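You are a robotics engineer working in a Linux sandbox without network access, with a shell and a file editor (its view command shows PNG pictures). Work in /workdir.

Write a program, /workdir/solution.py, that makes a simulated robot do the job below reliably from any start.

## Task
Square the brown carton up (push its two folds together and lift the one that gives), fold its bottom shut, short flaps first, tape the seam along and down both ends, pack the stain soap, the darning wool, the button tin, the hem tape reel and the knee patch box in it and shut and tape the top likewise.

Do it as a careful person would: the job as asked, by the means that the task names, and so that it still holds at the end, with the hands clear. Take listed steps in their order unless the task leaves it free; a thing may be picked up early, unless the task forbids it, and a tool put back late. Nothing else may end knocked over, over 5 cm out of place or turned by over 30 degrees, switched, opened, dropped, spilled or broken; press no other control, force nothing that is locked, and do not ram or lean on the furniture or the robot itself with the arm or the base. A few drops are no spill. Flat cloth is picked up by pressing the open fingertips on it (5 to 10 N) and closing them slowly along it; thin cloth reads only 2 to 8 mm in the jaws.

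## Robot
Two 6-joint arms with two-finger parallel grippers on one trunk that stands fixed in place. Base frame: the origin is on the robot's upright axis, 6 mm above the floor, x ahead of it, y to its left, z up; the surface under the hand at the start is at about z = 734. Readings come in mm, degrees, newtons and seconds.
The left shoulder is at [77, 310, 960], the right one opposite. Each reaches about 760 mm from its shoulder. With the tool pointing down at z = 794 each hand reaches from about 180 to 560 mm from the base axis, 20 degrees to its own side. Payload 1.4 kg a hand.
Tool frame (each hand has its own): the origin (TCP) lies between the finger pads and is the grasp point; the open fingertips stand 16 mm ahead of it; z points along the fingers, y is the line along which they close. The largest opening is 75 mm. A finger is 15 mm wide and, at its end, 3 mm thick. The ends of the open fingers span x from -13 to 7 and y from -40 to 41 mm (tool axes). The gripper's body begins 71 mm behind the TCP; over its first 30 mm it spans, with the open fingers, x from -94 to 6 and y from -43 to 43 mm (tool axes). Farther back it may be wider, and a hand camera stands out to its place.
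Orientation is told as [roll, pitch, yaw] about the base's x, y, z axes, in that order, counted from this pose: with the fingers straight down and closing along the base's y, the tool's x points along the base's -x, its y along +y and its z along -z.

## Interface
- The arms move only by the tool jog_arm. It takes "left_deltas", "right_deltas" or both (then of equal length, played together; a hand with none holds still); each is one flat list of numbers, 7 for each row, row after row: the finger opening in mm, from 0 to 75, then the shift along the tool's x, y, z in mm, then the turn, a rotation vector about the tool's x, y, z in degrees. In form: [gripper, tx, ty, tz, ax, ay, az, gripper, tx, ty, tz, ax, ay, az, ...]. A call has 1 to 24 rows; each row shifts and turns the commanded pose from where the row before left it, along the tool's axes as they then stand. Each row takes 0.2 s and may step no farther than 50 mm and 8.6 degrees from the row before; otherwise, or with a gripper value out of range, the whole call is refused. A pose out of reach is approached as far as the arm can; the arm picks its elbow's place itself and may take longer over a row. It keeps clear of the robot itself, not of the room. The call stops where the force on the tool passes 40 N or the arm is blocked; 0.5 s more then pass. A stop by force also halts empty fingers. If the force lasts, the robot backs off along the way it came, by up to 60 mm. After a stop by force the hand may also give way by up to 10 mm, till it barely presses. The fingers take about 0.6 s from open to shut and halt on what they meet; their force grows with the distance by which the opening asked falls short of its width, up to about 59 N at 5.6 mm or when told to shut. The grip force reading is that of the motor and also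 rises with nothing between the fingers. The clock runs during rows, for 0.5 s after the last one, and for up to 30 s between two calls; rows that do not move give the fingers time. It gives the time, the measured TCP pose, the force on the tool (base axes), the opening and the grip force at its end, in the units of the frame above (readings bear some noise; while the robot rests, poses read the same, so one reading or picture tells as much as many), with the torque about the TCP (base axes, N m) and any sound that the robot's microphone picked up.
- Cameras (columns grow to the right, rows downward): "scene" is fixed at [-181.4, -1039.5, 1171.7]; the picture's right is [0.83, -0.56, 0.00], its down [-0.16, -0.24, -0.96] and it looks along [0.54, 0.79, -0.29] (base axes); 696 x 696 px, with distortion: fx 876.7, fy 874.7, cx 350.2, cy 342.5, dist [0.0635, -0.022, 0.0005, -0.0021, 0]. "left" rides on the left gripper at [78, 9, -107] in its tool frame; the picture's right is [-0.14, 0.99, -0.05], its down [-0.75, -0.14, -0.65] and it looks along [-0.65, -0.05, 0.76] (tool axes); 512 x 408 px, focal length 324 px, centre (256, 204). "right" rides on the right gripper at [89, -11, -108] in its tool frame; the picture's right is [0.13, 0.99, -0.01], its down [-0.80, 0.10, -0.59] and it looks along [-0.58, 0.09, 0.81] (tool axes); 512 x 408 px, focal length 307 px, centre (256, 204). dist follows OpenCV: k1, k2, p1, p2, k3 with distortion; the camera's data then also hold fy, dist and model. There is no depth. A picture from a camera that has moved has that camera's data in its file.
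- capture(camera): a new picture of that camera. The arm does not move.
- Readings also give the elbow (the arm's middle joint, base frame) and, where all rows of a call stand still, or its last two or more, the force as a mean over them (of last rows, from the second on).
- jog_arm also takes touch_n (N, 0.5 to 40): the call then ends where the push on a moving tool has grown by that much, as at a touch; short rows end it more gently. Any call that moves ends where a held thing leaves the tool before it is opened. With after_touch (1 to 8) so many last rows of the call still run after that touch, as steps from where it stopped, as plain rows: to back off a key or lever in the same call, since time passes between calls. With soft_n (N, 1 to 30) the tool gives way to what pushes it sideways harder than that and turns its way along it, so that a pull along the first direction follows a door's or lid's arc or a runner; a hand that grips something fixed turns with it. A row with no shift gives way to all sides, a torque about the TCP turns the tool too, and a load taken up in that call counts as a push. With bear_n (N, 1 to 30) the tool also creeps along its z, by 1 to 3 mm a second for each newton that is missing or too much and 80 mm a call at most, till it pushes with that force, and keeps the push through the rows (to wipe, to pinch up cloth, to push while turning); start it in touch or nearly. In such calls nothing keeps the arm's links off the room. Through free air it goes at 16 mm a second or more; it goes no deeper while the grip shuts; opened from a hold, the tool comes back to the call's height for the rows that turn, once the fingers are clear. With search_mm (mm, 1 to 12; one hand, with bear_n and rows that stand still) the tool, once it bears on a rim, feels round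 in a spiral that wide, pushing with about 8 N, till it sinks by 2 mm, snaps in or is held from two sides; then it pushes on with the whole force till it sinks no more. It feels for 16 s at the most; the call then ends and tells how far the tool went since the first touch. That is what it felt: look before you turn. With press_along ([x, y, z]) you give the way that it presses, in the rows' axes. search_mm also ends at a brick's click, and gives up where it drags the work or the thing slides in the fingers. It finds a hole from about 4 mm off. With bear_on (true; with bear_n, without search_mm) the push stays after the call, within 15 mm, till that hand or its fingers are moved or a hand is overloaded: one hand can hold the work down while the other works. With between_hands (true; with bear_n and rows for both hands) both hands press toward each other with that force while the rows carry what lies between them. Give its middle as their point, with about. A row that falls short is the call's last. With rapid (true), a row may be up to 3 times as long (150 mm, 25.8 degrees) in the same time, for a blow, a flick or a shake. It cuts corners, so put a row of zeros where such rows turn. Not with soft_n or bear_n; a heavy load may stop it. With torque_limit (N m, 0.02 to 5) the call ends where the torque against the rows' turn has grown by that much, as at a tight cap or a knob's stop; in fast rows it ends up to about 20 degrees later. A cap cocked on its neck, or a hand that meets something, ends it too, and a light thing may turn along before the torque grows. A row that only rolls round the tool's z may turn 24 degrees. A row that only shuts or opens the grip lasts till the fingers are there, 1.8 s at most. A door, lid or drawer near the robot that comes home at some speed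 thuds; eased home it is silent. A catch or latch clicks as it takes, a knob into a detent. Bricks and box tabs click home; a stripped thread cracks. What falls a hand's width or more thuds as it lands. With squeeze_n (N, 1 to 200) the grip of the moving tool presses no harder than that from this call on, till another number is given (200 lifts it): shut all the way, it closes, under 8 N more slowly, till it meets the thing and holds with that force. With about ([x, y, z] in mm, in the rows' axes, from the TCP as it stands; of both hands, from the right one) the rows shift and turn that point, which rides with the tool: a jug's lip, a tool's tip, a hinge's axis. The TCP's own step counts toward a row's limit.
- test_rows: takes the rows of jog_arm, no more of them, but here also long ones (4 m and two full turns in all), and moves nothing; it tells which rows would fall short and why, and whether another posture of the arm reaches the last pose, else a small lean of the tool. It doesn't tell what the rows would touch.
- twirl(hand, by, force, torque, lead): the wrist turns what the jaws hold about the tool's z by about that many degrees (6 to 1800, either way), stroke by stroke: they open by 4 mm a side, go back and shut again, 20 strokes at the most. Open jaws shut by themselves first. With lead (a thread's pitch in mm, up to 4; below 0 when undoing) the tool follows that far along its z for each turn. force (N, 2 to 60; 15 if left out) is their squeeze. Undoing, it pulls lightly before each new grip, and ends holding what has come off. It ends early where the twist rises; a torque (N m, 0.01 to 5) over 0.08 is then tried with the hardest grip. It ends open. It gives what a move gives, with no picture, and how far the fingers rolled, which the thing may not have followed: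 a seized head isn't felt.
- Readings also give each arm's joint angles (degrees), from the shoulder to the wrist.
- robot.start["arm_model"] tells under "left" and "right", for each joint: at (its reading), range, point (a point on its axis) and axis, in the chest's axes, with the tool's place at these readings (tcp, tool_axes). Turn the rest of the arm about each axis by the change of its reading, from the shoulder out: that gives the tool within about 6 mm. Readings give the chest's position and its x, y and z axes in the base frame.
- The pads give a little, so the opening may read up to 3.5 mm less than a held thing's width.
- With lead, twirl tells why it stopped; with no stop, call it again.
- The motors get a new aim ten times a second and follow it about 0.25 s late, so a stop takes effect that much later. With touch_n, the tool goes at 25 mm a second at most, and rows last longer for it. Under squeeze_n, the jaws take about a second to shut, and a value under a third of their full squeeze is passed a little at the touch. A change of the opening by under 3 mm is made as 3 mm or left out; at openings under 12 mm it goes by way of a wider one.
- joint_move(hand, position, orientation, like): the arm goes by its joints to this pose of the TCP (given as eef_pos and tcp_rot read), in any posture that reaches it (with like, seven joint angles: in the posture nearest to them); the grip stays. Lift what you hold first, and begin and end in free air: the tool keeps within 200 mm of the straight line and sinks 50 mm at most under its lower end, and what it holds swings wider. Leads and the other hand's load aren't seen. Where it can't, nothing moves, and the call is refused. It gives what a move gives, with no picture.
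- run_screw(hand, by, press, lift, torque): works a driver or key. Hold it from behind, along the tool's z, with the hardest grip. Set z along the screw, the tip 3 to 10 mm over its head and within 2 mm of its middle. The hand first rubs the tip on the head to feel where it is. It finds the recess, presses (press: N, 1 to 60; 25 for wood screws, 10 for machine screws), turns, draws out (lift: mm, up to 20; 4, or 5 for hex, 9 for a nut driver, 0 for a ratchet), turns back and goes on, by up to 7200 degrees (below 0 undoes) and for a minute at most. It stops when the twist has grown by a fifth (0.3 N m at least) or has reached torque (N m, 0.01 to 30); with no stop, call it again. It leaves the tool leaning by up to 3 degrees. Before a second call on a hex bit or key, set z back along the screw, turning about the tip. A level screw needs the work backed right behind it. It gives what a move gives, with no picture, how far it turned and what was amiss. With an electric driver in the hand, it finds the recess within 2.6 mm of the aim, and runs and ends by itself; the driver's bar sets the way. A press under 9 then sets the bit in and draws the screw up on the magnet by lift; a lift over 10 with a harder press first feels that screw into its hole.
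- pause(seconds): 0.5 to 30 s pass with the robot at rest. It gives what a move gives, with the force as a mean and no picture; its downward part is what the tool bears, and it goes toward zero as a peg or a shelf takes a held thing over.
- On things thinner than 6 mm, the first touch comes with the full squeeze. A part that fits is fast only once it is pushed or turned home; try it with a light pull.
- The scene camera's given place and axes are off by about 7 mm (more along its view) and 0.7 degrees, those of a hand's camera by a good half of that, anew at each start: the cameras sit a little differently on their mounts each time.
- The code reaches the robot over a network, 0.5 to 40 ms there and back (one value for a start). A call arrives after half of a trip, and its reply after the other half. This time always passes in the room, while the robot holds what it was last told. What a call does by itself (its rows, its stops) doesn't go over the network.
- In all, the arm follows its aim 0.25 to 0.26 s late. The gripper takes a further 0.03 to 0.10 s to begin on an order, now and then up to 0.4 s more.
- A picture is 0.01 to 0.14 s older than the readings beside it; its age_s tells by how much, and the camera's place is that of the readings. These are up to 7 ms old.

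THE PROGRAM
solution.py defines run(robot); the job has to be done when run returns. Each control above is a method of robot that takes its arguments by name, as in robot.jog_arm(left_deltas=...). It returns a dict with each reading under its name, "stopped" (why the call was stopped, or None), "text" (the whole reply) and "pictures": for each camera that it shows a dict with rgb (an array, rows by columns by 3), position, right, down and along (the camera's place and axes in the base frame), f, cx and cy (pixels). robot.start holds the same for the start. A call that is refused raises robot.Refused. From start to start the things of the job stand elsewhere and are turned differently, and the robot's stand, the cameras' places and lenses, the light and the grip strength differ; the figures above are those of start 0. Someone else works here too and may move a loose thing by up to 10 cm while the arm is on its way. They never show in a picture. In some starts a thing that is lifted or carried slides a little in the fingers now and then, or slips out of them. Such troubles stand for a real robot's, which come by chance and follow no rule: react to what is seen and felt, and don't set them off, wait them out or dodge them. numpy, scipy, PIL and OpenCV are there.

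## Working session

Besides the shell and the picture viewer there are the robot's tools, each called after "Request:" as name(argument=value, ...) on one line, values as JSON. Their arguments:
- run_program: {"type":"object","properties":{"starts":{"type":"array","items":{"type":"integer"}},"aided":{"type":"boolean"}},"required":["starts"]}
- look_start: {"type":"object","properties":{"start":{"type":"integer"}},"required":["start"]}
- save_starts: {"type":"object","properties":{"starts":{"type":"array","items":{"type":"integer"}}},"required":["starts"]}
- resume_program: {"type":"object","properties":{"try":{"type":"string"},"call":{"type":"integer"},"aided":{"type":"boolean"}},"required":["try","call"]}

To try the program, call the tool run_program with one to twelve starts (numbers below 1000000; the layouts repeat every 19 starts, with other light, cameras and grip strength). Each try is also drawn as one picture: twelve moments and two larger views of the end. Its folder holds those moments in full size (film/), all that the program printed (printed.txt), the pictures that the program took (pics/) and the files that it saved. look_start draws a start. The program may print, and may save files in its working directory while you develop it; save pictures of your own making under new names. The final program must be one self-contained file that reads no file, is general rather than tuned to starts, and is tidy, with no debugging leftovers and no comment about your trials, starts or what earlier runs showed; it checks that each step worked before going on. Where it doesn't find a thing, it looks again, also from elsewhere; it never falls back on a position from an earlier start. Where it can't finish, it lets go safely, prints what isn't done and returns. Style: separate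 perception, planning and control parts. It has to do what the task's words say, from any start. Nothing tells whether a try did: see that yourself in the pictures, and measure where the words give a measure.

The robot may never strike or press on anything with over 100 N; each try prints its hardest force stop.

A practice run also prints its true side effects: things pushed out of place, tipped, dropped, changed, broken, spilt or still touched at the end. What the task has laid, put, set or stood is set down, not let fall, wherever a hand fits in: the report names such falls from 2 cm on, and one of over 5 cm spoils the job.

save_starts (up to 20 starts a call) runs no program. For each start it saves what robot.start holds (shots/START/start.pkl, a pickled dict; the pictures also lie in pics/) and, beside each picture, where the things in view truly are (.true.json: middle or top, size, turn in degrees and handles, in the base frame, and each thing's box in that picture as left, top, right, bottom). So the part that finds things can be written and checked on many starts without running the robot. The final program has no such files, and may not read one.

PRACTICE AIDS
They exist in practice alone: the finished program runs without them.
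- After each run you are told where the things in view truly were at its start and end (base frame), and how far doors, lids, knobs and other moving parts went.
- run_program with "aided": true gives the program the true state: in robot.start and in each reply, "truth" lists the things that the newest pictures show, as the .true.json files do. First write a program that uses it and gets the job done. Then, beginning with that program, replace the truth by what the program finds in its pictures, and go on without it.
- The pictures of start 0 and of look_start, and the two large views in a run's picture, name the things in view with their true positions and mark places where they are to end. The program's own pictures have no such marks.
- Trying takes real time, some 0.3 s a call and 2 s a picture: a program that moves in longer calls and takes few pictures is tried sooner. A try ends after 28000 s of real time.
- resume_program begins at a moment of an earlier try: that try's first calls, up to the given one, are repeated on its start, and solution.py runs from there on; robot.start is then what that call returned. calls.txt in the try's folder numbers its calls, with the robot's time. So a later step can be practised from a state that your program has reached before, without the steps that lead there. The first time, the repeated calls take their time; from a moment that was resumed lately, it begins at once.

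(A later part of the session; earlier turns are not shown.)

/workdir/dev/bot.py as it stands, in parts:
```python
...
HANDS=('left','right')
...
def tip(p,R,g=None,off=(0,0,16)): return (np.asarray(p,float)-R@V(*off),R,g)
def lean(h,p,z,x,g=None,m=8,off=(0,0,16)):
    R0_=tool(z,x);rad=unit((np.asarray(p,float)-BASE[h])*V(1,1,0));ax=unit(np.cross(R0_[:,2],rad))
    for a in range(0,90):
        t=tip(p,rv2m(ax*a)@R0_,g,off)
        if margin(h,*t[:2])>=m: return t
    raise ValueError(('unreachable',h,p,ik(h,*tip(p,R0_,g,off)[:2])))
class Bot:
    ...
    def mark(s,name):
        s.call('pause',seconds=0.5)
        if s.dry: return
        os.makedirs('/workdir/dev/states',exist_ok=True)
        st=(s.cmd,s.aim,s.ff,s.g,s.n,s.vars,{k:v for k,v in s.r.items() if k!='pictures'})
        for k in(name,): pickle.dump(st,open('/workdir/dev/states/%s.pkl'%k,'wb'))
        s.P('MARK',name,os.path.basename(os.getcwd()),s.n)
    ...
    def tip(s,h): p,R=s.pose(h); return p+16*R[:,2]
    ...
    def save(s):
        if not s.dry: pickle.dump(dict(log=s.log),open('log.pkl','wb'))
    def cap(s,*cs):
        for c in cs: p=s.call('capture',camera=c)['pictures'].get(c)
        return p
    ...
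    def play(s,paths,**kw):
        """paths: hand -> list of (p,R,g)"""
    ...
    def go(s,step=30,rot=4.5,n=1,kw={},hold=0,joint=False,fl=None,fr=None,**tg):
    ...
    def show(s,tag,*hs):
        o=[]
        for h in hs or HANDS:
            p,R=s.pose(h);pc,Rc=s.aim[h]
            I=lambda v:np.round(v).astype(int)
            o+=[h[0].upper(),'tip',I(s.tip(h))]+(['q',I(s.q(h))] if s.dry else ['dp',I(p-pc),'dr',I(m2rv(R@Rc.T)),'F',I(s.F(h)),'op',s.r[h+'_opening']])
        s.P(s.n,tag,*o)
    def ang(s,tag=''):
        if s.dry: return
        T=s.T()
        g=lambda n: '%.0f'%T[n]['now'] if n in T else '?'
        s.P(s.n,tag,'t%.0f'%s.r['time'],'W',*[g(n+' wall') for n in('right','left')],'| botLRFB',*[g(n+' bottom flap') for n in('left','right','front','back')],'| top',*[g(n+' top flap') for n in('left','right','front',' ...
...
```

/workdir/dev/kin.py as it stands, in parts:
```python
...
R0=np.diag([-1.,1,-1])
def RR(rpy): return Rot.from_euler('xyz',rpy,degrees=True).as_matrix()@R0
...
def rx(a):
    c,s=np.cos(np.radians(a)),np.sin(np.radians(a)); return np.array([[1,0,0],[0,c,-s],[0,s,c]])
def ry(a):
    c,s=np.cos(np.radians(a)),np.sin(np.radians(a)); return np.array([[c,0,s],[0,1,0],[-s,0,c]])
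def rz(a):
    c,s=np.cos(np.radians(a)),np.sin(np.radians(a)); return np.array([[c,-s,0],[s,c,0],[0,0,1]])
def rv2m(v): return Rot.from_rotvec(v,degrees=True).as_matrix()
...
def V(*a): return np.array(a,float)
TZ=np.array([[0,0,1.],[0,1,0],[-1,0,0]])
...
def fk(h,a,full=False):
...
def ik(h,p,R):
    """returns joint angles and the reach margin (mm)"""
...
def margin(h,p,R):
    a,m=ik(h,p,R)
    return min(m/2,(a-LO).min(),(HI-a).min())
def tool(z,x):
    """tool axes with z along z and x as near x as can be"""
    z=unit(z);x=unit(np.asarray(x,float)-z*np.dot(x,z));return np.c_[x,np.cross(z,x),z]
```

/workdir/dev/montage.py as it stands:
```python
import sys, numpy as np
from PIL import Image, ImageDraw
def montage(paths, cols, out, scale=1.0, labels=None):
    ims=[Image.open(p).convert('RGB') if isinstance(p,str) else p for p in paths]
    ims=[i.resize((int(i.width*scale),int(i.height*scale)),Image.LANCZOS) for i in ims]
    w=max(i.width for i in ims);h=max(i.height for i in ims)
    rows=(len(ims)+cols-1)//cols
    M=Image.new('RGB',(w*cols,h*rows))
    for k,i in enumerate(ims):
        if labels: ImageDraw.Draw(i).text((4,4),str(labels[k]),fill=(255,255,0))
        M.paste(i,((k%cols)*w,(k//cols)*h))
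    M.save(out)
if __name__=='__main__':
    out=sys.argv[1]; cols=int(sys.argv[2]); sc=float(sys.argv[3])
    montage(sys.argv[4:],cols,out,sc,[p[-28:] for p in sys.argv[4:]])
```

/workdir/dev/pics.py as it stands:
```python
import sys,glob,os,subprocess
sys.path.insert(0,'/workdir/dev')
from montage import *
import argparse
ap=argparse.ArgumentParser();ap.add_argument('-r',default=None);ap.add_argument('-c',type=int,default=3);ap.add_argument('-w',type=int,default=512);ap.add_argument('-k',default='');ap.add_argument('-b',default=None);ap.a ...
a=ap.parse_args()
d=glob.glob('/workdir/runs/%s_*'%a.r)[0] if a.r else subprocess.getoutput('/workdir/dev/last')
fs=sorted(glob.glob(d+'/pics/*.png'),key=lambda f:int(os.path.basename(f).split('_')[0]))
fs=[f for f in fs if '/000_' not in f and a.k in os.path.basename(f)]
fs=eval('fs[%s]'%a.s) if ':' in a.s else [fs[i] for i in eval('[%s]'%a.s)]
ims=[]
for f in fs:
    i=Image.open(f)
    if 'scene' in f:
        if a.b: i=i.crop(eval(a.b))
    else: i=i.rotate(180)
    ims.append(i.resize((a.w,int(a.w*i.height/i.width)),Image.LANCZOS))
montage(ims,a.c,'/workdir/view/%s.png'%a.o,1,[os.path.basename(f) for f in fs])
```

```bash
cd /workdir
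cat > dev/plan.py <<'EOF'
from bot import *
X=V(1,0,0);Y=V(0,1,0)
cs=lambda a:(np.cos(np.radians(a)),np.sin(np.radians(a)))
def balls(h,p,R,g=0):
    w=g/2;s=1 if h=='left' else -1
    B=[(-12,k*(w+4),-30,13) for k in(1,-1)]+[(x,k*33,-78,12) for x in(-84,-44,-4) for k in(1,-1)]+[(-44,0,-125,32),(-44,0,-166,40),(85,10*s,-107,20),(35,0,-115,8)]
    B=np.array(B,float);P=p+B[:,:3]@R.T
    J=fk(h,ik(h,p,R)[0],True)[2]
    return np.r_[P,[J[3],(J[2]+J[3])/2]],np.r_[B[:,3],40,35]
def boxdist(P,c,C,half):
    d=np.abs((P-c)@C)-half
    return np.linalg.norm(np.maximum(d,0),axis=1)+np.minimum(d.max(1),0)
def clear(h,p,R,g,table,boxes):
    P,r=balls(h,p,R,g)
    return min([(P[:,2]-table-r).min()]+[(boxdist(P,*b)-r).min() for b in boxes])
def best(score,R0,spread=40,n=500):
    rng=np.random.default_rng(0);bs,bR=score(R0),R0
    for k in range(n):
        R=rv2m(rng.normal(size=3)*spread*(1-k/n)**2)@bR;s=score(R)
        if s>bs: bs,bR=s,R
    return bR,bs
EOF
cat > dev/e7.py <<'EOF'
from plan import *
GUN=(V(508,-522,777),rz(-21),V(154,63,29));TRAY=(V(474,135,771),rz(-74),V(95,145,23))
def run(robot):
    b=Bot(robot,'open');tz=748;c0=V(460,-194,825);c1=V(470,-194,tz+126);half=V(126,113,78)
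    def frame(a):
        c=c0+(c1-c0)*a/90;c[2]=tz+126*cs(a)[1]+78*cs(a)[0]+5*np.sin(np.radians(2*a));return c,ry(a)
    off={'left':V(-32,113,0),'right':V(-32,-113,0)};Rs={}
    pose=lambda h,R,a,out=0:tip(frame(a)[0]+frame(a)[1]@(off[h]+out*Y*np.sign(off[h][1])),frame(a)[1]@R,0)
    for h,s in(('left',1),('right',-1)):
        sc=lambda R:min(min(margin(h,*pose(h,R,a)[:2]),clear(h,*pose(h,R,a),tz,[(*frame(a),half),GUN,TRAY])*1.5) for a in(0,45,90))
        Rs[h],m=best(sc,tool(V(1,-s,-.3),-Z));b.P(h,m,Rs[h].T,[ik(h,*pose(h,Rs[h],a)[:2])[0] for a in(0,90)])
    up=lambda t,z:(t[0]+z*Z,*t[1:])
    b.go(**{h:up(pose(h,Rs[h],0,45),90) for h in HANDS},joint=True)
    b.go(**{h:pose(h,Rs[h],0,30) for h in HANDS},step=15)
    b.go(**{h:pose(h,Rs[h],0,0) for h in HANDS},step=5,hold=1);b.show('at');b.cap('scene','left','right');b.ang()
    b.go(left=(None,),right=(None,),fl=-6*Y,fr=6*Y,n=4,hold=1);b.show('squeeze');b.ang()
    for a0 in(0,30,60):
        b.play({h:[pose(h,Rs[h],a) for a in range(a0+3,a0+31,3)] for h in HANDS});b.show(a0+30);b.cap('scene');b.ang()
    b.go(left=(None,),right=(None,),fl=0*Y,fr=0*Y,n=4)
    b.go(**{h:pose(h,Rs[h],90,30) for h in HANDS},step=8);b.cap('scene');b.ang()
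    b.mark('stood')
    b.save()
EOF
python3 dev/bot.py e7 open && dev/use e7
```

```text
left 22.415596900268127 [[-0.9 -0.3 -0.4]
 [ 0.3  0.4 -0.9]
 [ 0.4 -0.9 -0.2]] [array([-31.7,  48. ,  30.7, -62.5, -33.8, -53.7]), array([-23.7,  60.7, -28. ,  36.6, -65.6, -91.2])]
right -5.102757956153255 [[-0.6  0.6 -0.5]
 [-0.3  0.5  0.8]
 [ 0.8  0.6 -0.1]] [array([-30.6,  49.9,  54.8, -93.1,  68.7,  46.4]), array([-18.3,  57.4, -41.9,  93.1,  34.5,  31.5])]Traceback (most recent call last):
  File "/workdir/dev/bot.py", line 138, in <module>
    import importlib; getattr(importlib.import_module(sys.argv[1]),(sys.argv[3:] or ['run'])[0])(Dry(sys.argv[2]))
                      ~~~~~~~~~~~~~~~~~~~~~~~~~~~~~~~~~~~~~~~~~~~~~~~~~~~~~~~~~~~~~~~~~~~~~~~~~~^^^^^^^^^^^^^^^^^^
  File "/workdir/dev/e7.py", line 15, in run
    b.go(**{h:pose(h,Rs[h],0,0) for h in HANDS},step=5,hold=1);b.show('at');b.cap('scene','left','right');b.ang()
    ~~~~^^^^^^^^^^^^^^^^^^^^^^^^^^^^^^^^^^^^^^^^^^^^^^^^^^^^^^
  File "/workdir/dev/bot.py", line 105, in go
    return s.play(paths,**kw)
           ~~~~~~^^^^^^^^^^^^
  File "/workdir/dev/bot.py", line 71, in play
    if margin(h,p1,R1)<2: raise ValueError(('margin',h,k,n,p1,q1,m))
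                          ^^^^^^^^^^^^^^^^^^^^^^^^^^^^^^^^^^^^^^^^^^
ValueError: ('margin', 'right', 0, 7, array([ 415.5, -341.9,  827.2]), array([-34.7,  49.1,  51.8, -86.7,  72.7,  43.6]), np.float64(289.7935539078337))
```

```bash
cd /workdir && cat >> dev/plan.py <<'EOF'
def search(score,spread,n=600):
    rng=np.random.default_rng(0);spread=np.array(spread,float);bx=spread*0;bs=score(bx)
    for k in range(n):
        x=bx+rng.normal(size=len(bx))*spread*(1-k/n)**2;s=score(x)
        if s>bs: bs,bx=s,x
    return bx,bs
EOF
python3 - <<'EOF'
s=open('/workdir/dev/e7.py').read()
s=s.replace("frame(a)[1]@R,0)","rv2m(V(R[3],0,R[4])*a/90)@frame(a)[1]@rv2m(R[:3])@tool(V(1,-np.sign(off[h][1]),-.3),-Z),0)")
s=s.replace("for a in(0,45,90))","for a in(0,45,90))-.15*np.hypot(R[3],R[4])").replace("min(min(margin","min(min(20,margin")
s=s.replace("best(sc,tool(V(1,-s,-.3),-Z))","search(sc,[30]*5)")
open('/workdir/dev/e7.py','w').write(s)
EOF
python3 dev/bot.py e7 open && dev/use e7
```

```text
left 16.575196347179574 [ 27.7  -5.3 -30.9  -0.3  22.8] [array([-40.8,  33.4,  25.6, -23.6, -23.1,  36.4]), array([-24.5,  59.5, -30.8,  25.9, -67.9, -28.5])]
right 15.691562082185595 [ 38.   32.  -14.1   4.7 -28.3] [array([-29.6,  38.8,  55.2, -67.8,  67.6,  25.9]), array([-22.8,  42.4, -11.1,  68. ,  44.9,  48.6])]
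36 at L tip [428 -81 826] q [-41  33  26 -24 -23  36] R tip [ 428 -307  826] q [-30  39  55 -68  68  26]
40 squeeze L tip [428 -81 826] q [-41  33  26 -24 -23  36] R tip [ 428 -307  826] q [-30  39  55 -68  68  26]
41 30 L tip [436 -81 899] q [-35  34  -2  17 -35  18] R tip [ 436 -307  899] q [-25  12  40   2  51  27]
43 60 L tip [451 -81 928] q [-29  47 -27  38 -51   0] R tip [ 451 -307  928] q [-23  21  13  42  43  38]
45 90 L tip [470 -81 906] q [-24  60 -31  26 -68 -28] R tip [ 470 -307  906] q [-23  42 -11  68  45  49]
```

Request:
resume_program(try="008_start7", call=33, aided=true)

```text
start 7: the program ran to its end; ended at 88 s after 17 calls; force stops 0; side effects: none; picture: runs/015_start7/film.png
truly, at the start (base frame, mm): brown carton middle [497.0, -123.0, 749.0], turned -88.0 degrees; stain soap middle [374.0, 167.0, 768.0], turned 13.0 degrees; brown carton inside top [452.0, -125.0, 826.0], turned -88.0 degrees; darning wool middle [472.0, 114.0, 774.0], turned 96.0 degrees; button tin middle [396.0, 86.0, 767.0], turned 166.0 degrees; hem tape reel middle [459.0, 180.0, 768.0], turned -138.0 degrees; knee patch box middle [573.0, 154.0, 765.0], turned 73.0 degrees; brown carton left bottom flap middle [411.0, -91.0, 756.0], turned to 0.0 degrees (shut 90.0, open 0.0); brown carton front bottom flap middle [408.0, -126.0, 749.0], turned to 0.0 degrees (shut 90.0, open 0.0); brown carton left wall middle [495.0, -88.0, 756.0], turned to 2.0 degrees (shut 90.0, open 0.0); brown carton back bottom flap middle [413.0, -276.0, 759.0], turned to 0.0 degrees (shut 90.0, open 0.0); brown carton right bottom flap middle [418.0, -311.0, 752.0], turned to -0.0 degrees (shut 90.0, open 0.0); brown carton back wall middle [502.0, -273.0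, 759.0], turned to 178.0 degrees (shut 90.0, open 0.0); brown carton left top flap middle [580.0, -85.0, 756.0], turned to 0.0 degrees (shut 90.0, open 0.0); brown carton front top flap middle [585.0, -120.0, 749.0], turned to 0.0 degrees (shut 90.0, open 0.0); brown carton right wall middle [503.0, -308.0, 752.0], turned to 2.0 degrees (shut 90.0, open 0.0)
truly, at the end (base frame, mm): brown carton middle [472.0, -123.0, 749.0], turned -76.0 degrees; stain soap middle [374.0, 167.0, 768.0], turned 13.0 degrees; brown carton inside top [428.0, -134.0, 826.0], turned -76.0 degrees; button tin middle [396.0, 86.0, 767.0], turned 166.0 degrees; brown carton left wall middle [452.0, -40.0, 822.0], turned to 69.2 degrees (shut 90.0, open 0.0); brown carton left top flap middle [534.0, -21.0, 822.0], turned to 1.3 degrees (shut 90.0, open 0.0); brown carton right bottom flap middle [422.0, -278.0, 821.0], turned to -0.4 degrees (shut 90.0, open 0.0); brown carton left bottom flap middle [369.0, -60.0, 822.0], turned to 0.0 degrees (shut 90.0, open 0.0); brown carton right wall middle [504.0, -258.0, 821.0], turned to 69.2 degrees (shut 90.0, open 0.0); brown carton back wall middle [484.0, -175.0, 893.0], turned to 110.8 degrees (shut 90.0, open 0.0); brown carton back top flap middle [570.0, -154.0, 893.0], turned to 0.4 degrees (shut 90.0, open 0.0); brown carton back bottom flap middle [398.0, -196.0, 893.0], turned to 0.3 degrees (shut 90.0, open 0.0); brown carton front top flap middle [558.0, -102.0, 750.0], turned to 1.1 degrees (shut 90.0, open 0.0); brown carton right top flap middle [587.0, -237.0, 821.0], turned to 0.2 degrees (shut 90.0, open 0.0); brown carton front bottom flap middle [385.0, -144.0, 750.0], turned to 1.2 degrees (shut 90.0, open 0.0); goods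 board middle [474.0, 135.0, 751.0], turned -74.0 degrees
truly, parts that move: brown carton left bottom flap turns from 90 (shut) to 0 (open) degrees: 0 at the start, 0 to 0 on the way, 0 at the end; brown carton front bottom flap turns from 90 (shut) to 0 (open) degrees: 0 at the start, 0 to 1.2 on the way, 1.2 at the end; brown carton left wall turns from 90 (shut) to 0 (open) degrees: 2 at the start, 2 to 82.7 on the way, 69.2 at the end; brown carton back bottom flap turns from 90 (shut) to 0 (open) degrees: 0 at the start, 0 to 0.3 on the way, 0.3 at the end; brown carton right bottom flap turns from 90 (shut) to 0 (open) degrees: -0 at the start, -0.4 to -0 on the way, -0.4 at the end; brown carton back wall turns from 90 (shut) to 0 (open) degrees: 178 at the start, 97.3 to 178 on the way, 110.8 at the end; brown carton left top flap turns from 90 (shut) to 0 (open) degrees: 0 at the start, 0 to 1.4 on the way, 1.3 at the end; brown carton front top flap turns from 90 (shut) to 0 (open) degrees: 0 at the start, 0 to 1.1 on the way, 1.1 at the end
```

```bash
cd /workdir && cat $(dev/last)/log.txt && python3 dev/pics.py -b 80,160,500,500 -c 4 -w 390
```

```text
resumed 64.0 64.0 [-0.1 -0.1  0. ]
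left 16.575196347179574 [ 27.7  -5.3 -30.9  -0.3  22.8] [array([-40.8,  33.4,  25.6, -23.6, -23.1,  36.4]), array([-24.5,  59.5, -30.8,  25.9, -67.9, -28.5])]
right 15.691562082185595 [ 38.   32.  -14.1   4.7 -28.3] [array([-29.6,  38.8,  55.2, -67.8,  67.6,  25.9]), array([-22.8,  42.4, -11.1,  68. ,  44.9,  48.6])]
36 at L tip [428 -78 827] dp [0 3 1] dr [0 0 0] F [-4  4  2] op 0.0 R tip [ 425 -310  824] dp [-3 -3 -1] dr [0 1 0] F [-1 -2  2] op 0.0
39  t75 W 83 83 | botLRFB 0 -0 1 0 | top 1 0 1 0 | [460.0, -183.0, 749.0] -90.0 0
40 squeeze L tip [429 -84 832] dp [ 1 -3  6] dr [-1  0  0] F [-3  7  1] op 0.0 R tip [ 421 -305  823] dp [-7  2 -3] dr [1 1 0] F [ 0 -6  2] op 0.0
40  t76 W 63 63 | botLRFB 0 -0 1 0 | top 1 0 1 0 | [463.0, -159.0, 753.0] -93.0 2
41 30 L tip [ 433 -103  918] dp [ -2 -21  18] dr [-4 -3 -3] F [-7  4 -1] op 0.0 R tip [ 425 -289  901] dp [-10  17   2] dr [4 1 3] F [-1 -1 -4] op 0.0
42  t79 W 47 47 | botLRFB 0 -0 1 0 | top 1 0 1 0 | [435.0, -151.0, 821.0] -86.0 27
43 60 L tip [ 444 -100  940] dp [ -6 -19  11] dr [-3 -3 -2] F [-9  3 -1] op 0.0 R tip [ 442 -286  937] dp [-8 20  8] dr [5 1 2] F [-6  3 -1] op 0.0
44  t81 W 69 69 | botLRFB 0 -0 1 0 | top 1 0 1 0 | [472.0, -123.0, 749.0] -76.0 0
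45 90 L tip [461 -95 910] dp [ -9 -15   4] dr [ 0 -2 -2] F [-1  0  1] op 0.0 R tip [ 465 -291  913] dp [-4 15  6] dr [3 1 1] F [-6  4 -1] op 0.0
46  t84 W 69 69 | botLRFB 0 -0 1 0 | top 1 0 1 0 | [472.0, -123.0, 749.0] -76.0 0
49  t87 W 69 69 | botLRFB 0 -0 1 0 | top 1 0 1 0 | [472.0, -123.0, 749.0] -76.0 0
MARK stood 015_start7 50
```

View /workdir/view/a.png

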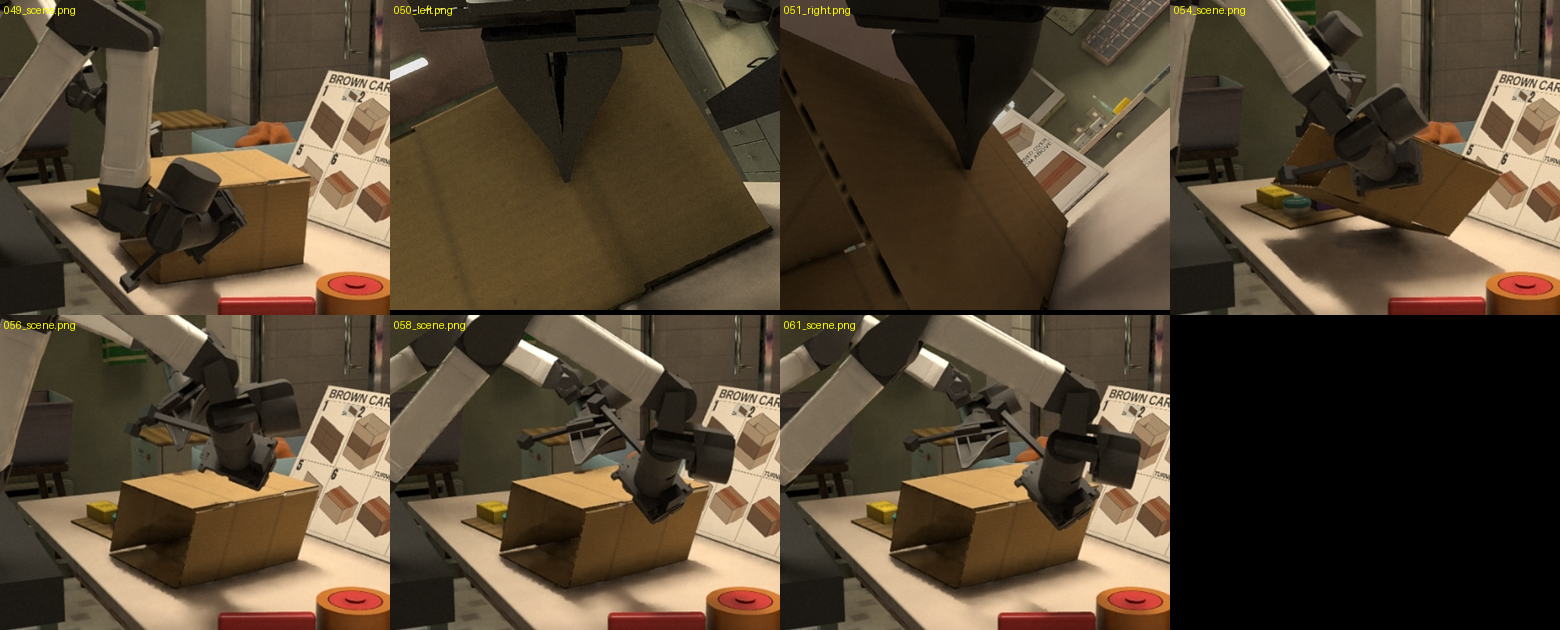

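```bash
cd /workdir
cat > dev/e8.py <<'EOF'
from plan import *
GUN=(V(508,-522,777),rz(-21),V(154,63,29));TRAY=(V(474,135,771),rz(-74),V(95,145,23))
def run(robot):
    b=Bot(robot,'open');tz=748;c0=V(460,-203,825);c1=V(460,-203,tz+126);half=V(126,113,78);h='left'
    def frame(a):
        c=c0+(c1-c0)*a/90;c[2]=tz+126*cs(a)[1]+78*cs(a)[0];return c,ry(a)
    def pose(x,a,out=0,g=0):
        R=rz(-40+x[0])@tool(X,sg*Y);c,C=frame(a)
        return c+C@(V(-100,np.clip(20+x[1],-50,50),76)-out*X),C@R,g
    for sg in(-1,1):
        sc=lambda x:min(min(25,margin(h,*pose(x,a)[:2]),clear(h,*pose(x,a),tz,[(*frame(a),half),GUN,TRAY])*1.5+30) for a in(0,30,60,90))-abs(20+x[1])*.1
        x,m=search(sc,[20,20],200);b.P(sg,x,m,[ik(h,*pose(x,a)[:2])[0] for a in(0,45,90)])
    b.go(left=pose(x,0,80,60),right=(V(300,-450,960),RR([0,0,-30])),joint=True)
    b.go(left=pose(x,0,0,60),step=10,hold=1);b.show('at');b.cap('scene','left');b.ang()
    b.go(left=pose(x,0),hold=2);b.show('shut');b.ang()
    for a0 in(0,30,60):
        b.play({h:[pose(x,a) for a in range(a0+3,a0+31,3)]});b.show(a0+30,h);b.cap('scene');b.ang()
    b.mark('stoodheld')
    b.go(left=pose(x,90,0,40),hold=2);b.ang()
    b.go(left=pose(x,90,60,40),step=8);b.cap('scene');b.ang()
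    b.mark('stood')
    b.save()
EOF
python3 dev/bot.py e8 open && dev/use e8
```

```text
-1 [-2.9 23.9] -18.3631497241646 [array([-56.4,  47.5,  35.9, -83.4,  13.5, -90. ]), array([ -44.6,   27.6,    3.1,    0.7,   -6.9, -120. ]), array([ -33.4,   71.6,  -76.2,   67.6,  -34.6, -132. ])]
1 [-38.5 -20. ] 1.499904271383468 [array([-57.3,  51. ,  25.6, -76.5, -21.2,  90. ]), array([-46.7,  35.2,   0.1, -25.4, -34.8,  51.2]), array([-36.2,  70.8, -63.3,  11.4, -52.2,  15.2])]
36 at L tip [ 363 -219  902] q [-57  51  26 -77 -21  90] R tip [ 300 -450  944] q [-32  12   6  72   0  -2]
39 shut L tip [ 363 -219  902] q [-57  51  26 -77 -21  90] R tip [ 300 -450  944] q [-32  12   6  72   0  -2]
40 30 L tip [ 414 -219  993] q [-51  34  13 -41 -29  64]
42 60 L tip [ 477 -219 1018] q [-43  42 -16 -13 -41  39]Traceback (most recent call last):
  File "/workdir/dev/bot.py", line 138, in <module>
    import importlib; getattr(importlib.import_module(sys.argv[1]),(sys.argv[3:] or ['run'])[0])(Dry(sys.argv[2]))
                      ~~~~~~~~~~~~~~~~~~~~~~~~~~~~~~~~~~~~~~~~~~~~~~~~~~~~~~~~~~~~~~~~~~~~~~~~~~^^^^^^^^^^^^^^^^^^
  File "/workdir/dev/e8.py", line 17, in run
    b.play({h:[pose(x,a) for a in range(a0+3,a0+31,3)]});b.show(a0+30,h);b.cap('scene');b.ang()
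    ~~~~~~^^^^^^^^^^^^^^^^^^^^^^^^^^^^^^^^^^^^^^^^^^^^^^
  File "/workdir/dev/bot.py", line 71, in play
    if margin(h,p1,R1)<2: raise ValueError(('margin',h,k,n,p1,q1,m))
                          ^^^^^^^^^^^^^^^^^^^^^^^^^^^^^^^^^^^^^^^^^^
ValueError: ('margin', 'left', 9, 10, array([ 536., -203.,  974.]), array([-36.2,  70.8, -63.3,  11.4, -52.2,  15.2]), np.float64(3.2736472623552118))
```

```bash
cd /workdir && cat > dev/s3.py <<'EOF'
from plan import *
print('pitch range of tool (J5=0) by r (cols) and z rows; J6=0 | J6=90')
for j6 in(0,90):
  print('   ',*['%9d'%r for r in range(250,701,50)])
  for z in(750,800,850,900,950,1000,1050,1100,1150):
    o=[]
    for r in range(250,701,50):
        ok=[p for p in range(-40,150,2) if margin('right',V(60+r,-300,z),ry(p)@rx(j6)@TZ)>5]
        o.append('%4d..%3d'%(ok[0],ok[-1]) if ok else ' '*9)
    print('%4d'%z,*o)
EOF
python3 dev/s3.py
```

```text
pitch range of tool (J5=0) by r (cols) and z rows; J6=0 | J6=90
          250       300       350       400       450       500       550       600       650       700
 750   50..138   36..128   30..118   26..108   20.. 96   14.. 84    8.. 72    2.. 60   -8.. 48  -20.. 32
 800   48..132   36..124   24..114   20..106   16.. 96   10.. 84    6.. 72    0.. 60   -8.. 48  -28.. 34
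 850   40..126   32..118   16..110   14..102   10.. 92    6.. 80    2.. 68   -4.. 58  -12.. 46  -24.. 32
 900   30..116   24..110   12..102    6.. 96    4.. 88    0.. 76   -4.. 66   -8.. 54  -14.. 42  -26.. 30
 950   18..104   14..100    6.. 94    0.. 88   -2.. 82   -6.. 72   -8.. 60  -14.. 50  -20.. 38  -28.. 26
1000    6.. 92    4.. 90   -4.. 86   -8.. 80  -10.. 74  -12.. 66  -14.. 54  -18.. 44  -24.. 34  -34.. 22
1050   -6.. 80   -6.. 78  -16.. 76  -16.. 72  -16.. 68  -18.. 58  -20.. 48  -24.. 38  -30.. 28  -40.. 16
1100  -18.. 68  -18.. 68  -24.. 66  -22.. 64  -22.. 58  -24.. 50  -26.. 42  -30.. 32  -34.. 22  -40.. 10
1150  -30.. 56  -34.. 58  -32.. 58  -30.. 54  -30.. 48  -30.. 40  -32.. 32  -36.. 24  -40.. 14  -40..  2
          250       300       350       400       450       500       550       600       650       700
 750   58..140   42..132   36..124   30..114   24..106   18.. 94   12.. 82    4.. 70  -12.. 58   -6.. 42
 800   56..134   42..126   30..118   26..112   20..104   14.. 94    8.. 82    2.. 70  -10.. 56  -16.. 42
 850   50..126   40..120   24..114   20..106   16..100   10.. 90    4.. 78   -2.. 68  -12.. 56  -22.. 42
 900   40..116   32..112   18..106   12..100   10.. 94    6.. 86    0.. 76   -6.. 64  -14.. 52  -28.. 38
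 950   28..104   24..102   12.. 98    6.. 94    4.. 88    0.. 82   -4.. 70  -10.. 60  -18.. 48  -34.. 36
1000   16.. 92   14.. 92    4.. 90   -2.. 86   -4.. 80   -6.. 76  -10.. 66  -16.. 54  -22.. 44  -38.. 30
1050    4.. 80    2.. 80  -10.. 80  -10.. 78  -10.. 74  -12.. 68  -16.. 58  -20.. 48  -28.. 38  -40.. 26
1100   -6.. 68  -10.. 70  -18.. 70  -16.. 70  -18.. 66  -20.. 60  -22.. 52  -26.. 42  -36.. 32  -40.. 18
1150  -18.. 58  -26.. 62  -24.. 62  -24.. 60  -24.. 58  -26.. 52  -28.. 42  -34.. 34  -40.. 24  -40.. 10
```

```bash
cd /workdir
cat > dev/e8.py <<'EOF'
from plan import *
GUN=(V(508,-522,777),rz(-21),V(154,63,29));TRAY=(V(474,135,771),rz(-74),V(95,145,23))
def run(robot):
    b=Bot(robot,'open');tz=748;c0=V(460,-194,825);c1=V(490,-200,tz+124);half=V(126,113,78);h='right'
    def frame(a,yaw):
        c=c0+(c1-c0)*a/90;c[2]=tz+124*cs(a)[1]+78*cs(a)[0];return c,rz(yaw*a/90)@ry(a)
    def pose(x,a,out=0,g=0):
        R=ry(35+x[0])@rx(0)@TZ;c,C=frame(a,-100)
        return c+C@(V(-92,-111,np.clip(25+x[1],0,45))-out*R[:,2]),C@R,g
    sc=lambda x:min(min(25,margin(h,*pose(x,a,o)[:2])) for a,o in((0,60),(0,0),(30,0),(60,0),(90,0),(90,60)))
    x,m=search(sc,[20,20],200);b.P(x,m,[ik(h,*pose(x,a)[:2])[0] for a in(0,45,90)])
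    b.go(right=pose(x,0,60,60),left=lean('left',V(330,80,930),V(1,-1,-.5),-Z,75),joint=True)
    b.go(right=pose(x,0,0,60),step=10,hold=1);b.show('at');b.cap('scene','right');b.ang()
    b.go(right=pose(x,0),hold=2);b.show('shut');b.ang()
    for a0 in(0,30,60):
        b.play({h:[pose(x,a) for a in range(a0+3,a0+31,3)]});b.show(a0+30,h);b.cap('scene');b.ang()
    b.mark('stoodheld')
    b.go(right=pose(x,90,0,40),hold=2);b.ang()
    b.go(right=pose(x,90,60,40),step=8);b.cap('scene','left');b.ang()
    b.mark('stood')
    b.save()
EOF
python3 dev/bot.py e8 open && dev/use e8
```

```text
[  6.5 -48.8] 11.320578207439624 [array([ -1.3,  -1.9,  70.3, -26.9,   1. ,  -0.9]), array([10.2,  9. ,  9.8, 69.4, -3.1, 60.1]), array([-4.2,  7.4, 27. , 50.5, 41.2, 97.7])]
35 at L tip [330  80 930] q [-34 -23  72 -29 -10   4] R tip [ 380 -305  815] q [ -1  -2  70 -27   1  -1]
38 shut L tip [330  80 930] q [-34 -23  72 -29 -10   4] R tip [ 380 -305  815] q [ -1  -2  70 -27   1  -1]
39 30 R tip [ 347 -248  908] q [ 13  -1  27  50 -13  44]
41 60 R tip [ 359 -197  958] q [ 5 14  3 77 11 72]
43 90 R tip [ 383 -170  952] q [-4  7 27 51 41 98]
```

Request:
resume_program(try="008_start7", call=33, aided=true)

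```text
start 7: the program ran to its end; ended at 85 s after 17 calls; force stops 0; side effects: none; picture: runs/016_start7/film.png
truly, at the start (base frame, mm): brown carton middle [497.0, -123.0, 749.0], turned -88.0 degrees; stain soap middle [374.0, 167.0, 768.0], turned 13.0 degrees; brown carton inside top [452.0, -125.0, 826.0], turned -88.0 degrees; darning wool middle [472.0, 114.0, 774.0], turned 96.0 degrees; button tin middle [396.0, 86.0, 767.0], turned 166.0 degrees; hem tape reel middle [459.0, 180.0, 768.0], turned -138.0 degrees; knee patch box middle [573.0, 154.0, 765.0], turned 73.0 degrees; brown carton left bottom flap middle [411.0, -91.0, 756.0], turned to 0.0 degrees (shut 90.0, open 0.0); brown carton front bottom flap middle [408.0, -126.0, 749.0], turned to 0.0 degrees (shut 90.0, open 0.0); brown carton left wall middle [495.0, -88.0, 756.0], turned to 2.0 degrees (shut 90.0, open 0.0); brown carton back bottom flap middle [413.0, -276.0, 759.0], turned to 0.0 degrees (shut 90.0, open 0.0); brown carton right bottom flap middle [418.0, -311.0, 752.0], turned to -0.0 degrees (shut 90.0, open 0.0); brown carton back wall middle [502.0, -273.0, 759.0], turned to 178.0 degrees (shut 90.0, open 0.0); brown carton left top flap middle [580.0, -85.0, 756.0], turned to 0.0 degrees (shut 90.0, open 0.0); brown carton front top flap middle [585.0, -120.0, 749.0], turned to 0.0 degrees (shut 90.0, open 0.0); brown carton right wall middle [503.0, -308.0, 752.0], turned to 2.0 degrees (shut 90.0, open 0.0)
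truly, at the end (base frame, mm): brown carton middle [489.0, -171.0, 749.0], turned -82.0 degrees; stain soap middle [374.0, 167.0, 768.0], turned 13.0 degrees; button tin middle [396.0, 86.0, 767.0], turned 166.0 degrees; brown carton back bottom flap middle [404.0, -199.0, 898.0], turned to 6.8 degrees (shut 90.0, open 0.0); brown carton back wall middle [491.0, -186.0, 902.0], turned to 96.0 degrees (shut 90.0, open 0.0); brown carton right bottom flap middle [423.0, -302.0, 826.0], turned to -0.2 degrees (shut 90.0, open 0.0); brown carton left bottom flap middle [390.0, -80.0, 826.0], turned to 0.0 degrees (shut 90.0, open 0.0); brown carton right wall middle [507.0, -289.0, 826.0], turned to 84.0 degrees (shut 90.0, open 0.0); brown carton back top flap middle [579.0, -173.0, 902.0], turned to 0.3 degrees (shut 90.0, open 0.0); goods board middle [474.0, 135.0, 751.0], turned -74.0 degrees; brown carton left wall middle [474.0, -68.0, 826.0], turned to 84.0 degrees (shut 90.0, open 0.0); brown carton front bottom flap middle [401.0, -184.0, 750.0], turned to 1.1 degrees (shut 90.0, open 0.0); brown carton right top flap middle [591.0, -276.0, 826.0], turned to 0.2 degrees (shut 90.0, open 0.0); brown carton left top flap middle [558.0, -56.0, 826.0], turned to 1.4 degrees (shut 90.0, open 0.0); brown carton front top flap middle [577.0, -158.0, 750.0], turned to 1.1 degrees (shut 90.0, open 0.0); red tape gun middle [508.0, -522.0, 777.0], turned -21.0 degrees
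truly, parts that move: brown carton left bottom flap turns from 90 (shut) to 0 (open) degrees: 0 at the start, 0 to 0 on the way, 0 at the end; brown carton front bottom flap turns from 90 (shut) to 0 (open) degrees: 0 at the start, 0 to 2 on the way, 1.1 at the end; brown carton left wall turns from 90 (shut) to 0 (open) degrees: 2 at the start, 2 to 88.1 on the way, 84 at the end; brown carton back bottom flap turns from 90 (shut) to 0 (open) degrees: 0 at the start, 0 to 22 on the way, 6.8 at the end; brown carton right bottom flap turns from 90 (shut) to 0 (open) degrees: -0 at the start, -0.4 to -0 on the way, -0.2 at the end; brown carton back wall turns from 90 (shut) to 0 (open) degrees: 178 at the start, 91.9 to 178 on the way, 96 at the end; brown carton left top flap turns from 90 (shut) to 0 (open) degrees: 0 at the start, 0 to 1.4 on the way, 1.4 at the end; brown carton front top flap turns from 90 (shut) to 0 (open) degrees: 0 at the start, 0 to 1.1 on the way, 1.1 at the end
```

```bash
cd /workdir && cat $(dev/last)/log.txt && python3 dev/pics.py -b 80,120,500,500 -c 4 -w 390
```

```text
resumed 64.0 64.0 [-0.1 -0.1  0. ]
[  6.5 -48.8] 11.320578207439624 [array([ -1.3,  -1.9,  70.3, -26.9,   1. ,  -0.9]), array([10.2,  9. ,  9.8, 69.4, -3.1, 60.1]), array([-4.2,  7.4, 27. , 50.5, 41.2, 97.7])]
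35 at L tip [330  82 930] dp [0 2 0] dr [0 0 0] F [ 2 -1 -1] op 74.9 R tip [ 374 -307  810] dp [-5 -2 -5] dr [0 2 0] F [-4 -1  2] op 59.8
37  t70 W 85 85 | botLRFB 0 -0 1 7 | top ? 0 ? 0 | [485.0, -171.0, 749.0] -83.0 0
38 shut L tip [330  82 930] dp [0 2 0] dr [0 0 0] F [ 4 -2 -1] op 74.9 R tip [ 377 -307  811] dp [-3 -2 -4] dr [0 1 0] F [-4  0  2] op 0.0
38  t72 W 84 84 | botLRFB 0 -0 1 7 | top ? 0 ? 0 | [485.0, -171.0, 749.0] -83.0 0
39 30 R tip [ 353 -250  907] dp [ 6 -2 -1] dr [-1 -1  0] F [-4 -2 -2] op 0.0
40  t75 W 84 84 | botLRFB 0 -0 1 7 | top ? 0 ? 0 | [489.0, -171.0, 749.0] -82.0 0
41 60 R tip [ 358 -199  956] dp [-1 -2 -2] dr [-1  0  0] F [-4  1 -2] op 0.0
42  t77 W 84 84 | botLRFB 0 -0 1 7 | top ? 0 ? 0 | [489.0, -171.0, 749.0] -82.0 0
43 90 R tip [ 377 -172  946] dp [-5 -2 -5] dr [-1  2  1] F [5 0 1] op 0.0
44  t80 W 84 84 | botLRFB 0 -0 1 7 | top 1 ? ? 0 | [489.0, -171.0, 749.0] -82.0 0
MARK stoodheld 016_start7 45
46  t82 W 84 84 | botLRFB 0 -0 1 7 | top 1 ? ? 0 | [489.0, -171.0, 749.0] -82.0 0
49  t84 W 84 84 | botLRFB 0 -0 1 7 | top 1 0 1 0 | [489.0, -171.0, 749.0] -82.0 0
MARK stood 016_start7 50
```

View /workdir/view/a.png

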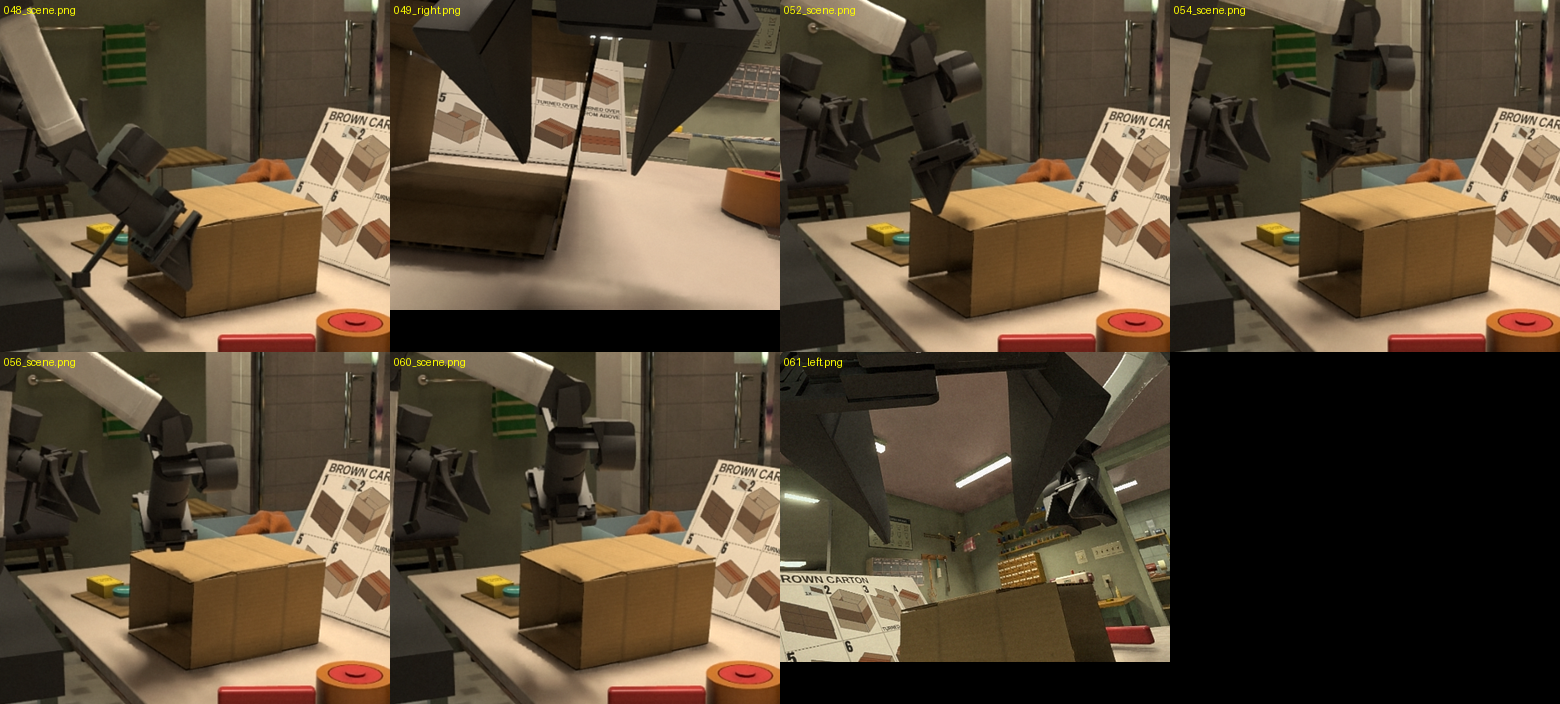

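```bash
cd /workdir && cat > dev/e8.py <<'EOF'
from plan import *
def run(robot):
    b=Bot(robot,'open');tz=748;c0=V(460,-203,825);c1=V(430,-203,tz+124);h='right'
    def frame(a):
        c=c0+(c1-c0)*a/90;c[2]=tz+124*cs(a)[1]+77*cs(a)[0];return c,ry(a)
    def pose(a,out=0,g=0):
        pit=np.interp(a,[0,55,90],[28,72,82]);R=ry(pit)@rx(-90)@TZ;c,C=frame(a)
        H=c+C@V(-51,0,76)
        return H-ry(pit if g==0 or a else 10)@X*55-out*R[:,2],R,g
    b.go(right=pose(0,30,60),left=lean('left',V(330,80,930),V(1,-1,-1.5),-Z,75),joint=True)
    b.go(right=pose(0,0,60),step=10,hold=1);b.show('at');b.cap('scene','right');b.ang()
    b.go(right=pose(0),n=3,hold=2);b.show('shut');b.ang()
    for a0 in(0,30,60):
        b.play({h:[pose(a) for a in range(a0+3,a0+31,3)]});b.show(a0+30,h);b.cap('scene');b.ang()
    b.mark('stoodheld')
    b.go(right=pose(90,0,40),hold=2);b.ang()
    b.go(right=pose(90,50,40),step=8);b.cap('scene','left');b.ang()
    b.mark('stood')
    b.save()
EOF
python3 dev/bot.py e8 open && dev/use e8
```

```text
35 at L tip [330  80 930] q [-37 -12  42  17  -5   6] R tip [ 369 -203  903] q [ 44  -9  71 -26 -38 -66]
38 shut L tip [330  80 930] q [-37 -12  42  17  -5   6] R tip [ 375 -203  919] q [ 43 -13  69 -20 -37 -67]
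39 30 R tip [ 420 -203  999] q [ 30  -6  24  38 -18 -66]
41 60 R tip [ 469 -203 1013] q [ 22  22 -20  73  -6 -69]
43 90 R tip [ 501 -203  962] q [ 19  38 -34  79  -3 -71]Traceback (most recent call last):
  File "/workdir/dev/bot.py", line 138, in <module>
    import importlib; getattr(importlib.import_module(sys.argv[1]),(sys.argv[3:] or ['run'])[0])(Dry(sys.argv[2]))
                      ~~~~~~~~~~~~~~~~~~~~~~~~~~~~~~~~~~~~~~~~~~~~~~~~~~~~~~~~~~~~~~~~~~~~~~~~~~^^^^^^^^^^^^^^^^^^
  File "/workdir/dev/e8.py", line 17, in run
    b.go(right=pose(90,50,40),step=8);b.cap('scene','left');b.ang()
    ~~~~^^^^^^^^^^^^^^^^^^^^^^^^^^^^^
  File "/workdir/dev/bot.py", line 105, in go
    return s.play(paths,**kw)
           ~~~~~~^^^^^^^^^^^^
  File "/workdir/dev/bot.py", line 71, in play
    if margin(h,p1,R1)<2: raise ValueError(('margin',h,k,n,p1,q1,m))
                          ^^^^^^^^^^^^^^^^^^^^^^^^^^^^^^^^^^^^^^^^^^
ValueError: ('margin', 'right', 3, 7, array([ 494.4, -203. , 1005.8]), array([ 18.9,  38.7, -42.9,  86.6,  -2.6, -71.2]), np.float64(21.72692624590303))
```

```bash
cd /workdir && sed -i 's/rx(-90)/rx(90)/; s/b.go(right=pose(90,50,40),step=8)/b.go(right=(pose(90,50)[0],ry(70)@rx(90)@TZ),step=8)/' dev/e8.py && python3 dev/bot.py e8 open && dev/use e8
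```

```text
Traceback (most recent call last):
  File "/workdir/dev/bot.py", line 138, in <module>
    import importlib; getattr(importlib.import_module(sys.argv[1]),(sys.argv[3:] or ['run'])[0])(Dry(sys.argv[2]))
                      ~~~~~~~~~~~~~~~~~~~~~~~~~~~~~~~~~~~~~~~~~~~~~~~~~~~~~~~~~~~~~~~~~~~~~~~~~~^^^^^^^^^^^^^^^^^^
  File "/workdir/dev/e8.py", line 10, in run
    b.go(right=pose(0,30,60),left=lean('left',V(330,80,930),V(1,-1,-1.5),-Z,75),joint=True)
    ~~~~^^^^^^^^^^^^^^^^^^^^^^^^^^^^^^^^^^^^^^^^^^^^^^^^^^^^^^^^^^^^^^^^^^^^^^^^^^^^^^^^^^^
  File "/workdir/dev/bot.py", line 105, in go
    return s.play(paths,**kw)
           ~~~~~~^^^^^^^^^^^^
  File "/workdir/dev/bot.py", line 71, in play
    if margin(h,p1,R1)<2: raise ValueError(('margin',h,k,n,p1,q1,m))
                          ^^^^^^^^^^^^^^^^^^^^^^^^^^^^^^^^^^^^^^^^^^
ValueError: ('margin', 'right', 23, 24, array([ 328.3, -203. ,  924.6]), array([ 23.6, -41.2,  83.1, -11.7, -20.7, 101.6]), np.float64(422.7936071822381))
```

```bash
cd /workdir && sed -i 's/rx(90)/rx(-90)/g' dev/e8.py && python3 dev/bot.py e8 open | tail -1 && dev/use e8
```

```text
43 90 R tip [ 501 -203  962] q [ 19  38 -34  79  -3 -71]
```

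Request:
resume_program(try="008_start7", call=33, aided=true)

```text
start 7: the program ran to its end; ended at 85 s after 17 calls; force stops 0; side effects: parcel back bottom is still touched; picture: runs/017_start7/film.png
truly, at the start (base frame, mm): brown carton middle [497.0, -123.0, 749.0], turned -88.0 degrees; stain soap middle [374.0, 167.0, 768.0], turned 13.0 degrees; brown carton inside top [452.0, -125.0, 826.0], turned -88.0 degrees; darning wool middle [472.0, 114.0, 774.0], turned 96.0 degrees; button tin middle [396.0, 86.0, 767.0], turned 166.0 degrees; hem tape reel middle [459.0, 180.0, 768.0], turned -138.0 degrees; knee patch box middle [573.0, 154.0, 765.0], turned 73.0 degrees; brown carton left bottom flap middle [411.0, -91.0, 756.0], turned to 0.0 degrees (shut 90.0, open 0.0); brown carton front bottom flap middle [408.0, -126.0, 749.0], turned to 0.0 degrees (shut 90.0, open 0.0); brown carton left wall middle [495.0, -88.0, 756.0], turned to 2.0 degrees (shut 90.0, open 0.0); brown carton back bottom flap middle [413.0, -276.0, 759.0], turned to 0.0 degrees (shut 90.0, open 0.0); brown carton right bottom flap middle [418.0, -311.0, 752.0], turned to -0.0 degrees (shut 90.0, open 0.0); brown carton back wall middle [502.0, -273.0, 759.0], turned to 178.0 degrees (shut 90.0, open 0.0); brown carton left top flap middle [580.0, -85.0, 756.0], turned to 0.0 degrees (shut 90.0, open 0.0); brown carton front top flap middle [585.0, -120.0, 749.0], turned to 0.0 degrees (shut 90.0, open 0.0); brown carton right wall middle [503.0, -308.0, 752.0], turned to 2.0 degrees (shut 90.0, open 0.0)
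truly, at the end (base frame, mm): brown carton middle [427.0, -158.0, 845.0], turned -88.0 degrees; stain soap middle [374.0, 167.0, 768.0], turned 13.0 degrees; darning wool middle [472.0, 114.0, 774.0], turned 96.0 degrees; button tin middle [396.0, 86.0, 767.0], turned 166.0 degrees; hem tape reel middle [459.0, 180.0, 768.0], turned -138.0 degrees; knee patch box middle [573.0, 154.0, 765.0], turned 73.0 degrees; brown carton back bottom flap middle [488.0, -199.0, 1008.0], turned to -1.2 degrees (shut 90.0, open 0.0); brown carton back wall middle [543.0, -198.0, 938.0], turned to 106.6 degrees (shut 90.0, open 0.0); brown carton right bottom flap middle [434.0, -291.0, 957.0], turned to -0.4 degrees (shut 90.0, open 0.0); brown carton right wall middle [488.0, -290.0, 891.0], turned to 73.4 degrees (shut 90.0, open 0.0); brown carton left bottom flap middle [429.0, -68.0, 958.0], turned to 0.0 degrees (shut 90.0, open 0.0); brown carton front bottom flap middle [372.0, -160.0, 915.0], turned to 0.9 degrees (shut 90.0, open 0.0); brown carton back top flap middle [598.0, -196.0, 868.0], turned to 0.3 degrees (shut 90.0, open 0.0); brown carton left wall middle [482.0, -66.0, 892.0], turned to 73.4 degrees (shut 90.0, open 0.0); brown carton right top flap middle [541.0, -288.0, 825.0], turned to 0.5 degrees (shut 90.0, open 0.0); brown carton left top flap middle [536.0, -64.0, 826.0], turned to -0.4 degrees (shut 90.0, open 0.0)
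truly, parts that move: brown carton left bottom flap turns from 90 (shut) to 0 (open) degrees: 0 at the start, 0 to 0 on the way, 0 at the end; brown carton front bottom flap turns from 90 (shut) to 0 (open) degrees: 0 at the start, 0 to 1.2 on the way, 0.9 at the end; brown carton left wall turns from 90 (shut) to 0 (open) degrees: 2 at the start, 2 to 85.4 on the way, 73.4 at the end; brown carton back bottom flap turns from 90 (shut) to 0 (open) degrees: 0 at the start, -11.5 to 6.6 on the way, -1.2 at the end; brown carton right bottom flap turns from 90 (shut) to 0 (open) degrees: -0 at the start, -0.4 to -0 on the way, -0.4 at the end; brown carton back wall turns from 90 (shut) to 0 (open) degrees: 178 at the start, 94.6 to 178 on the way, 106.6 at the end; brown carton left top flap turns from 90 (shut) to 0 (open) degrees: 0 at the start, -0.4 to 1.4 on the way, -0.4 at the end; brown carton front top flap turns from 90 (shut) to 0 (open) degrees: 0 at the start, 0 to 2.6 on the way, 2.6 at the end
```

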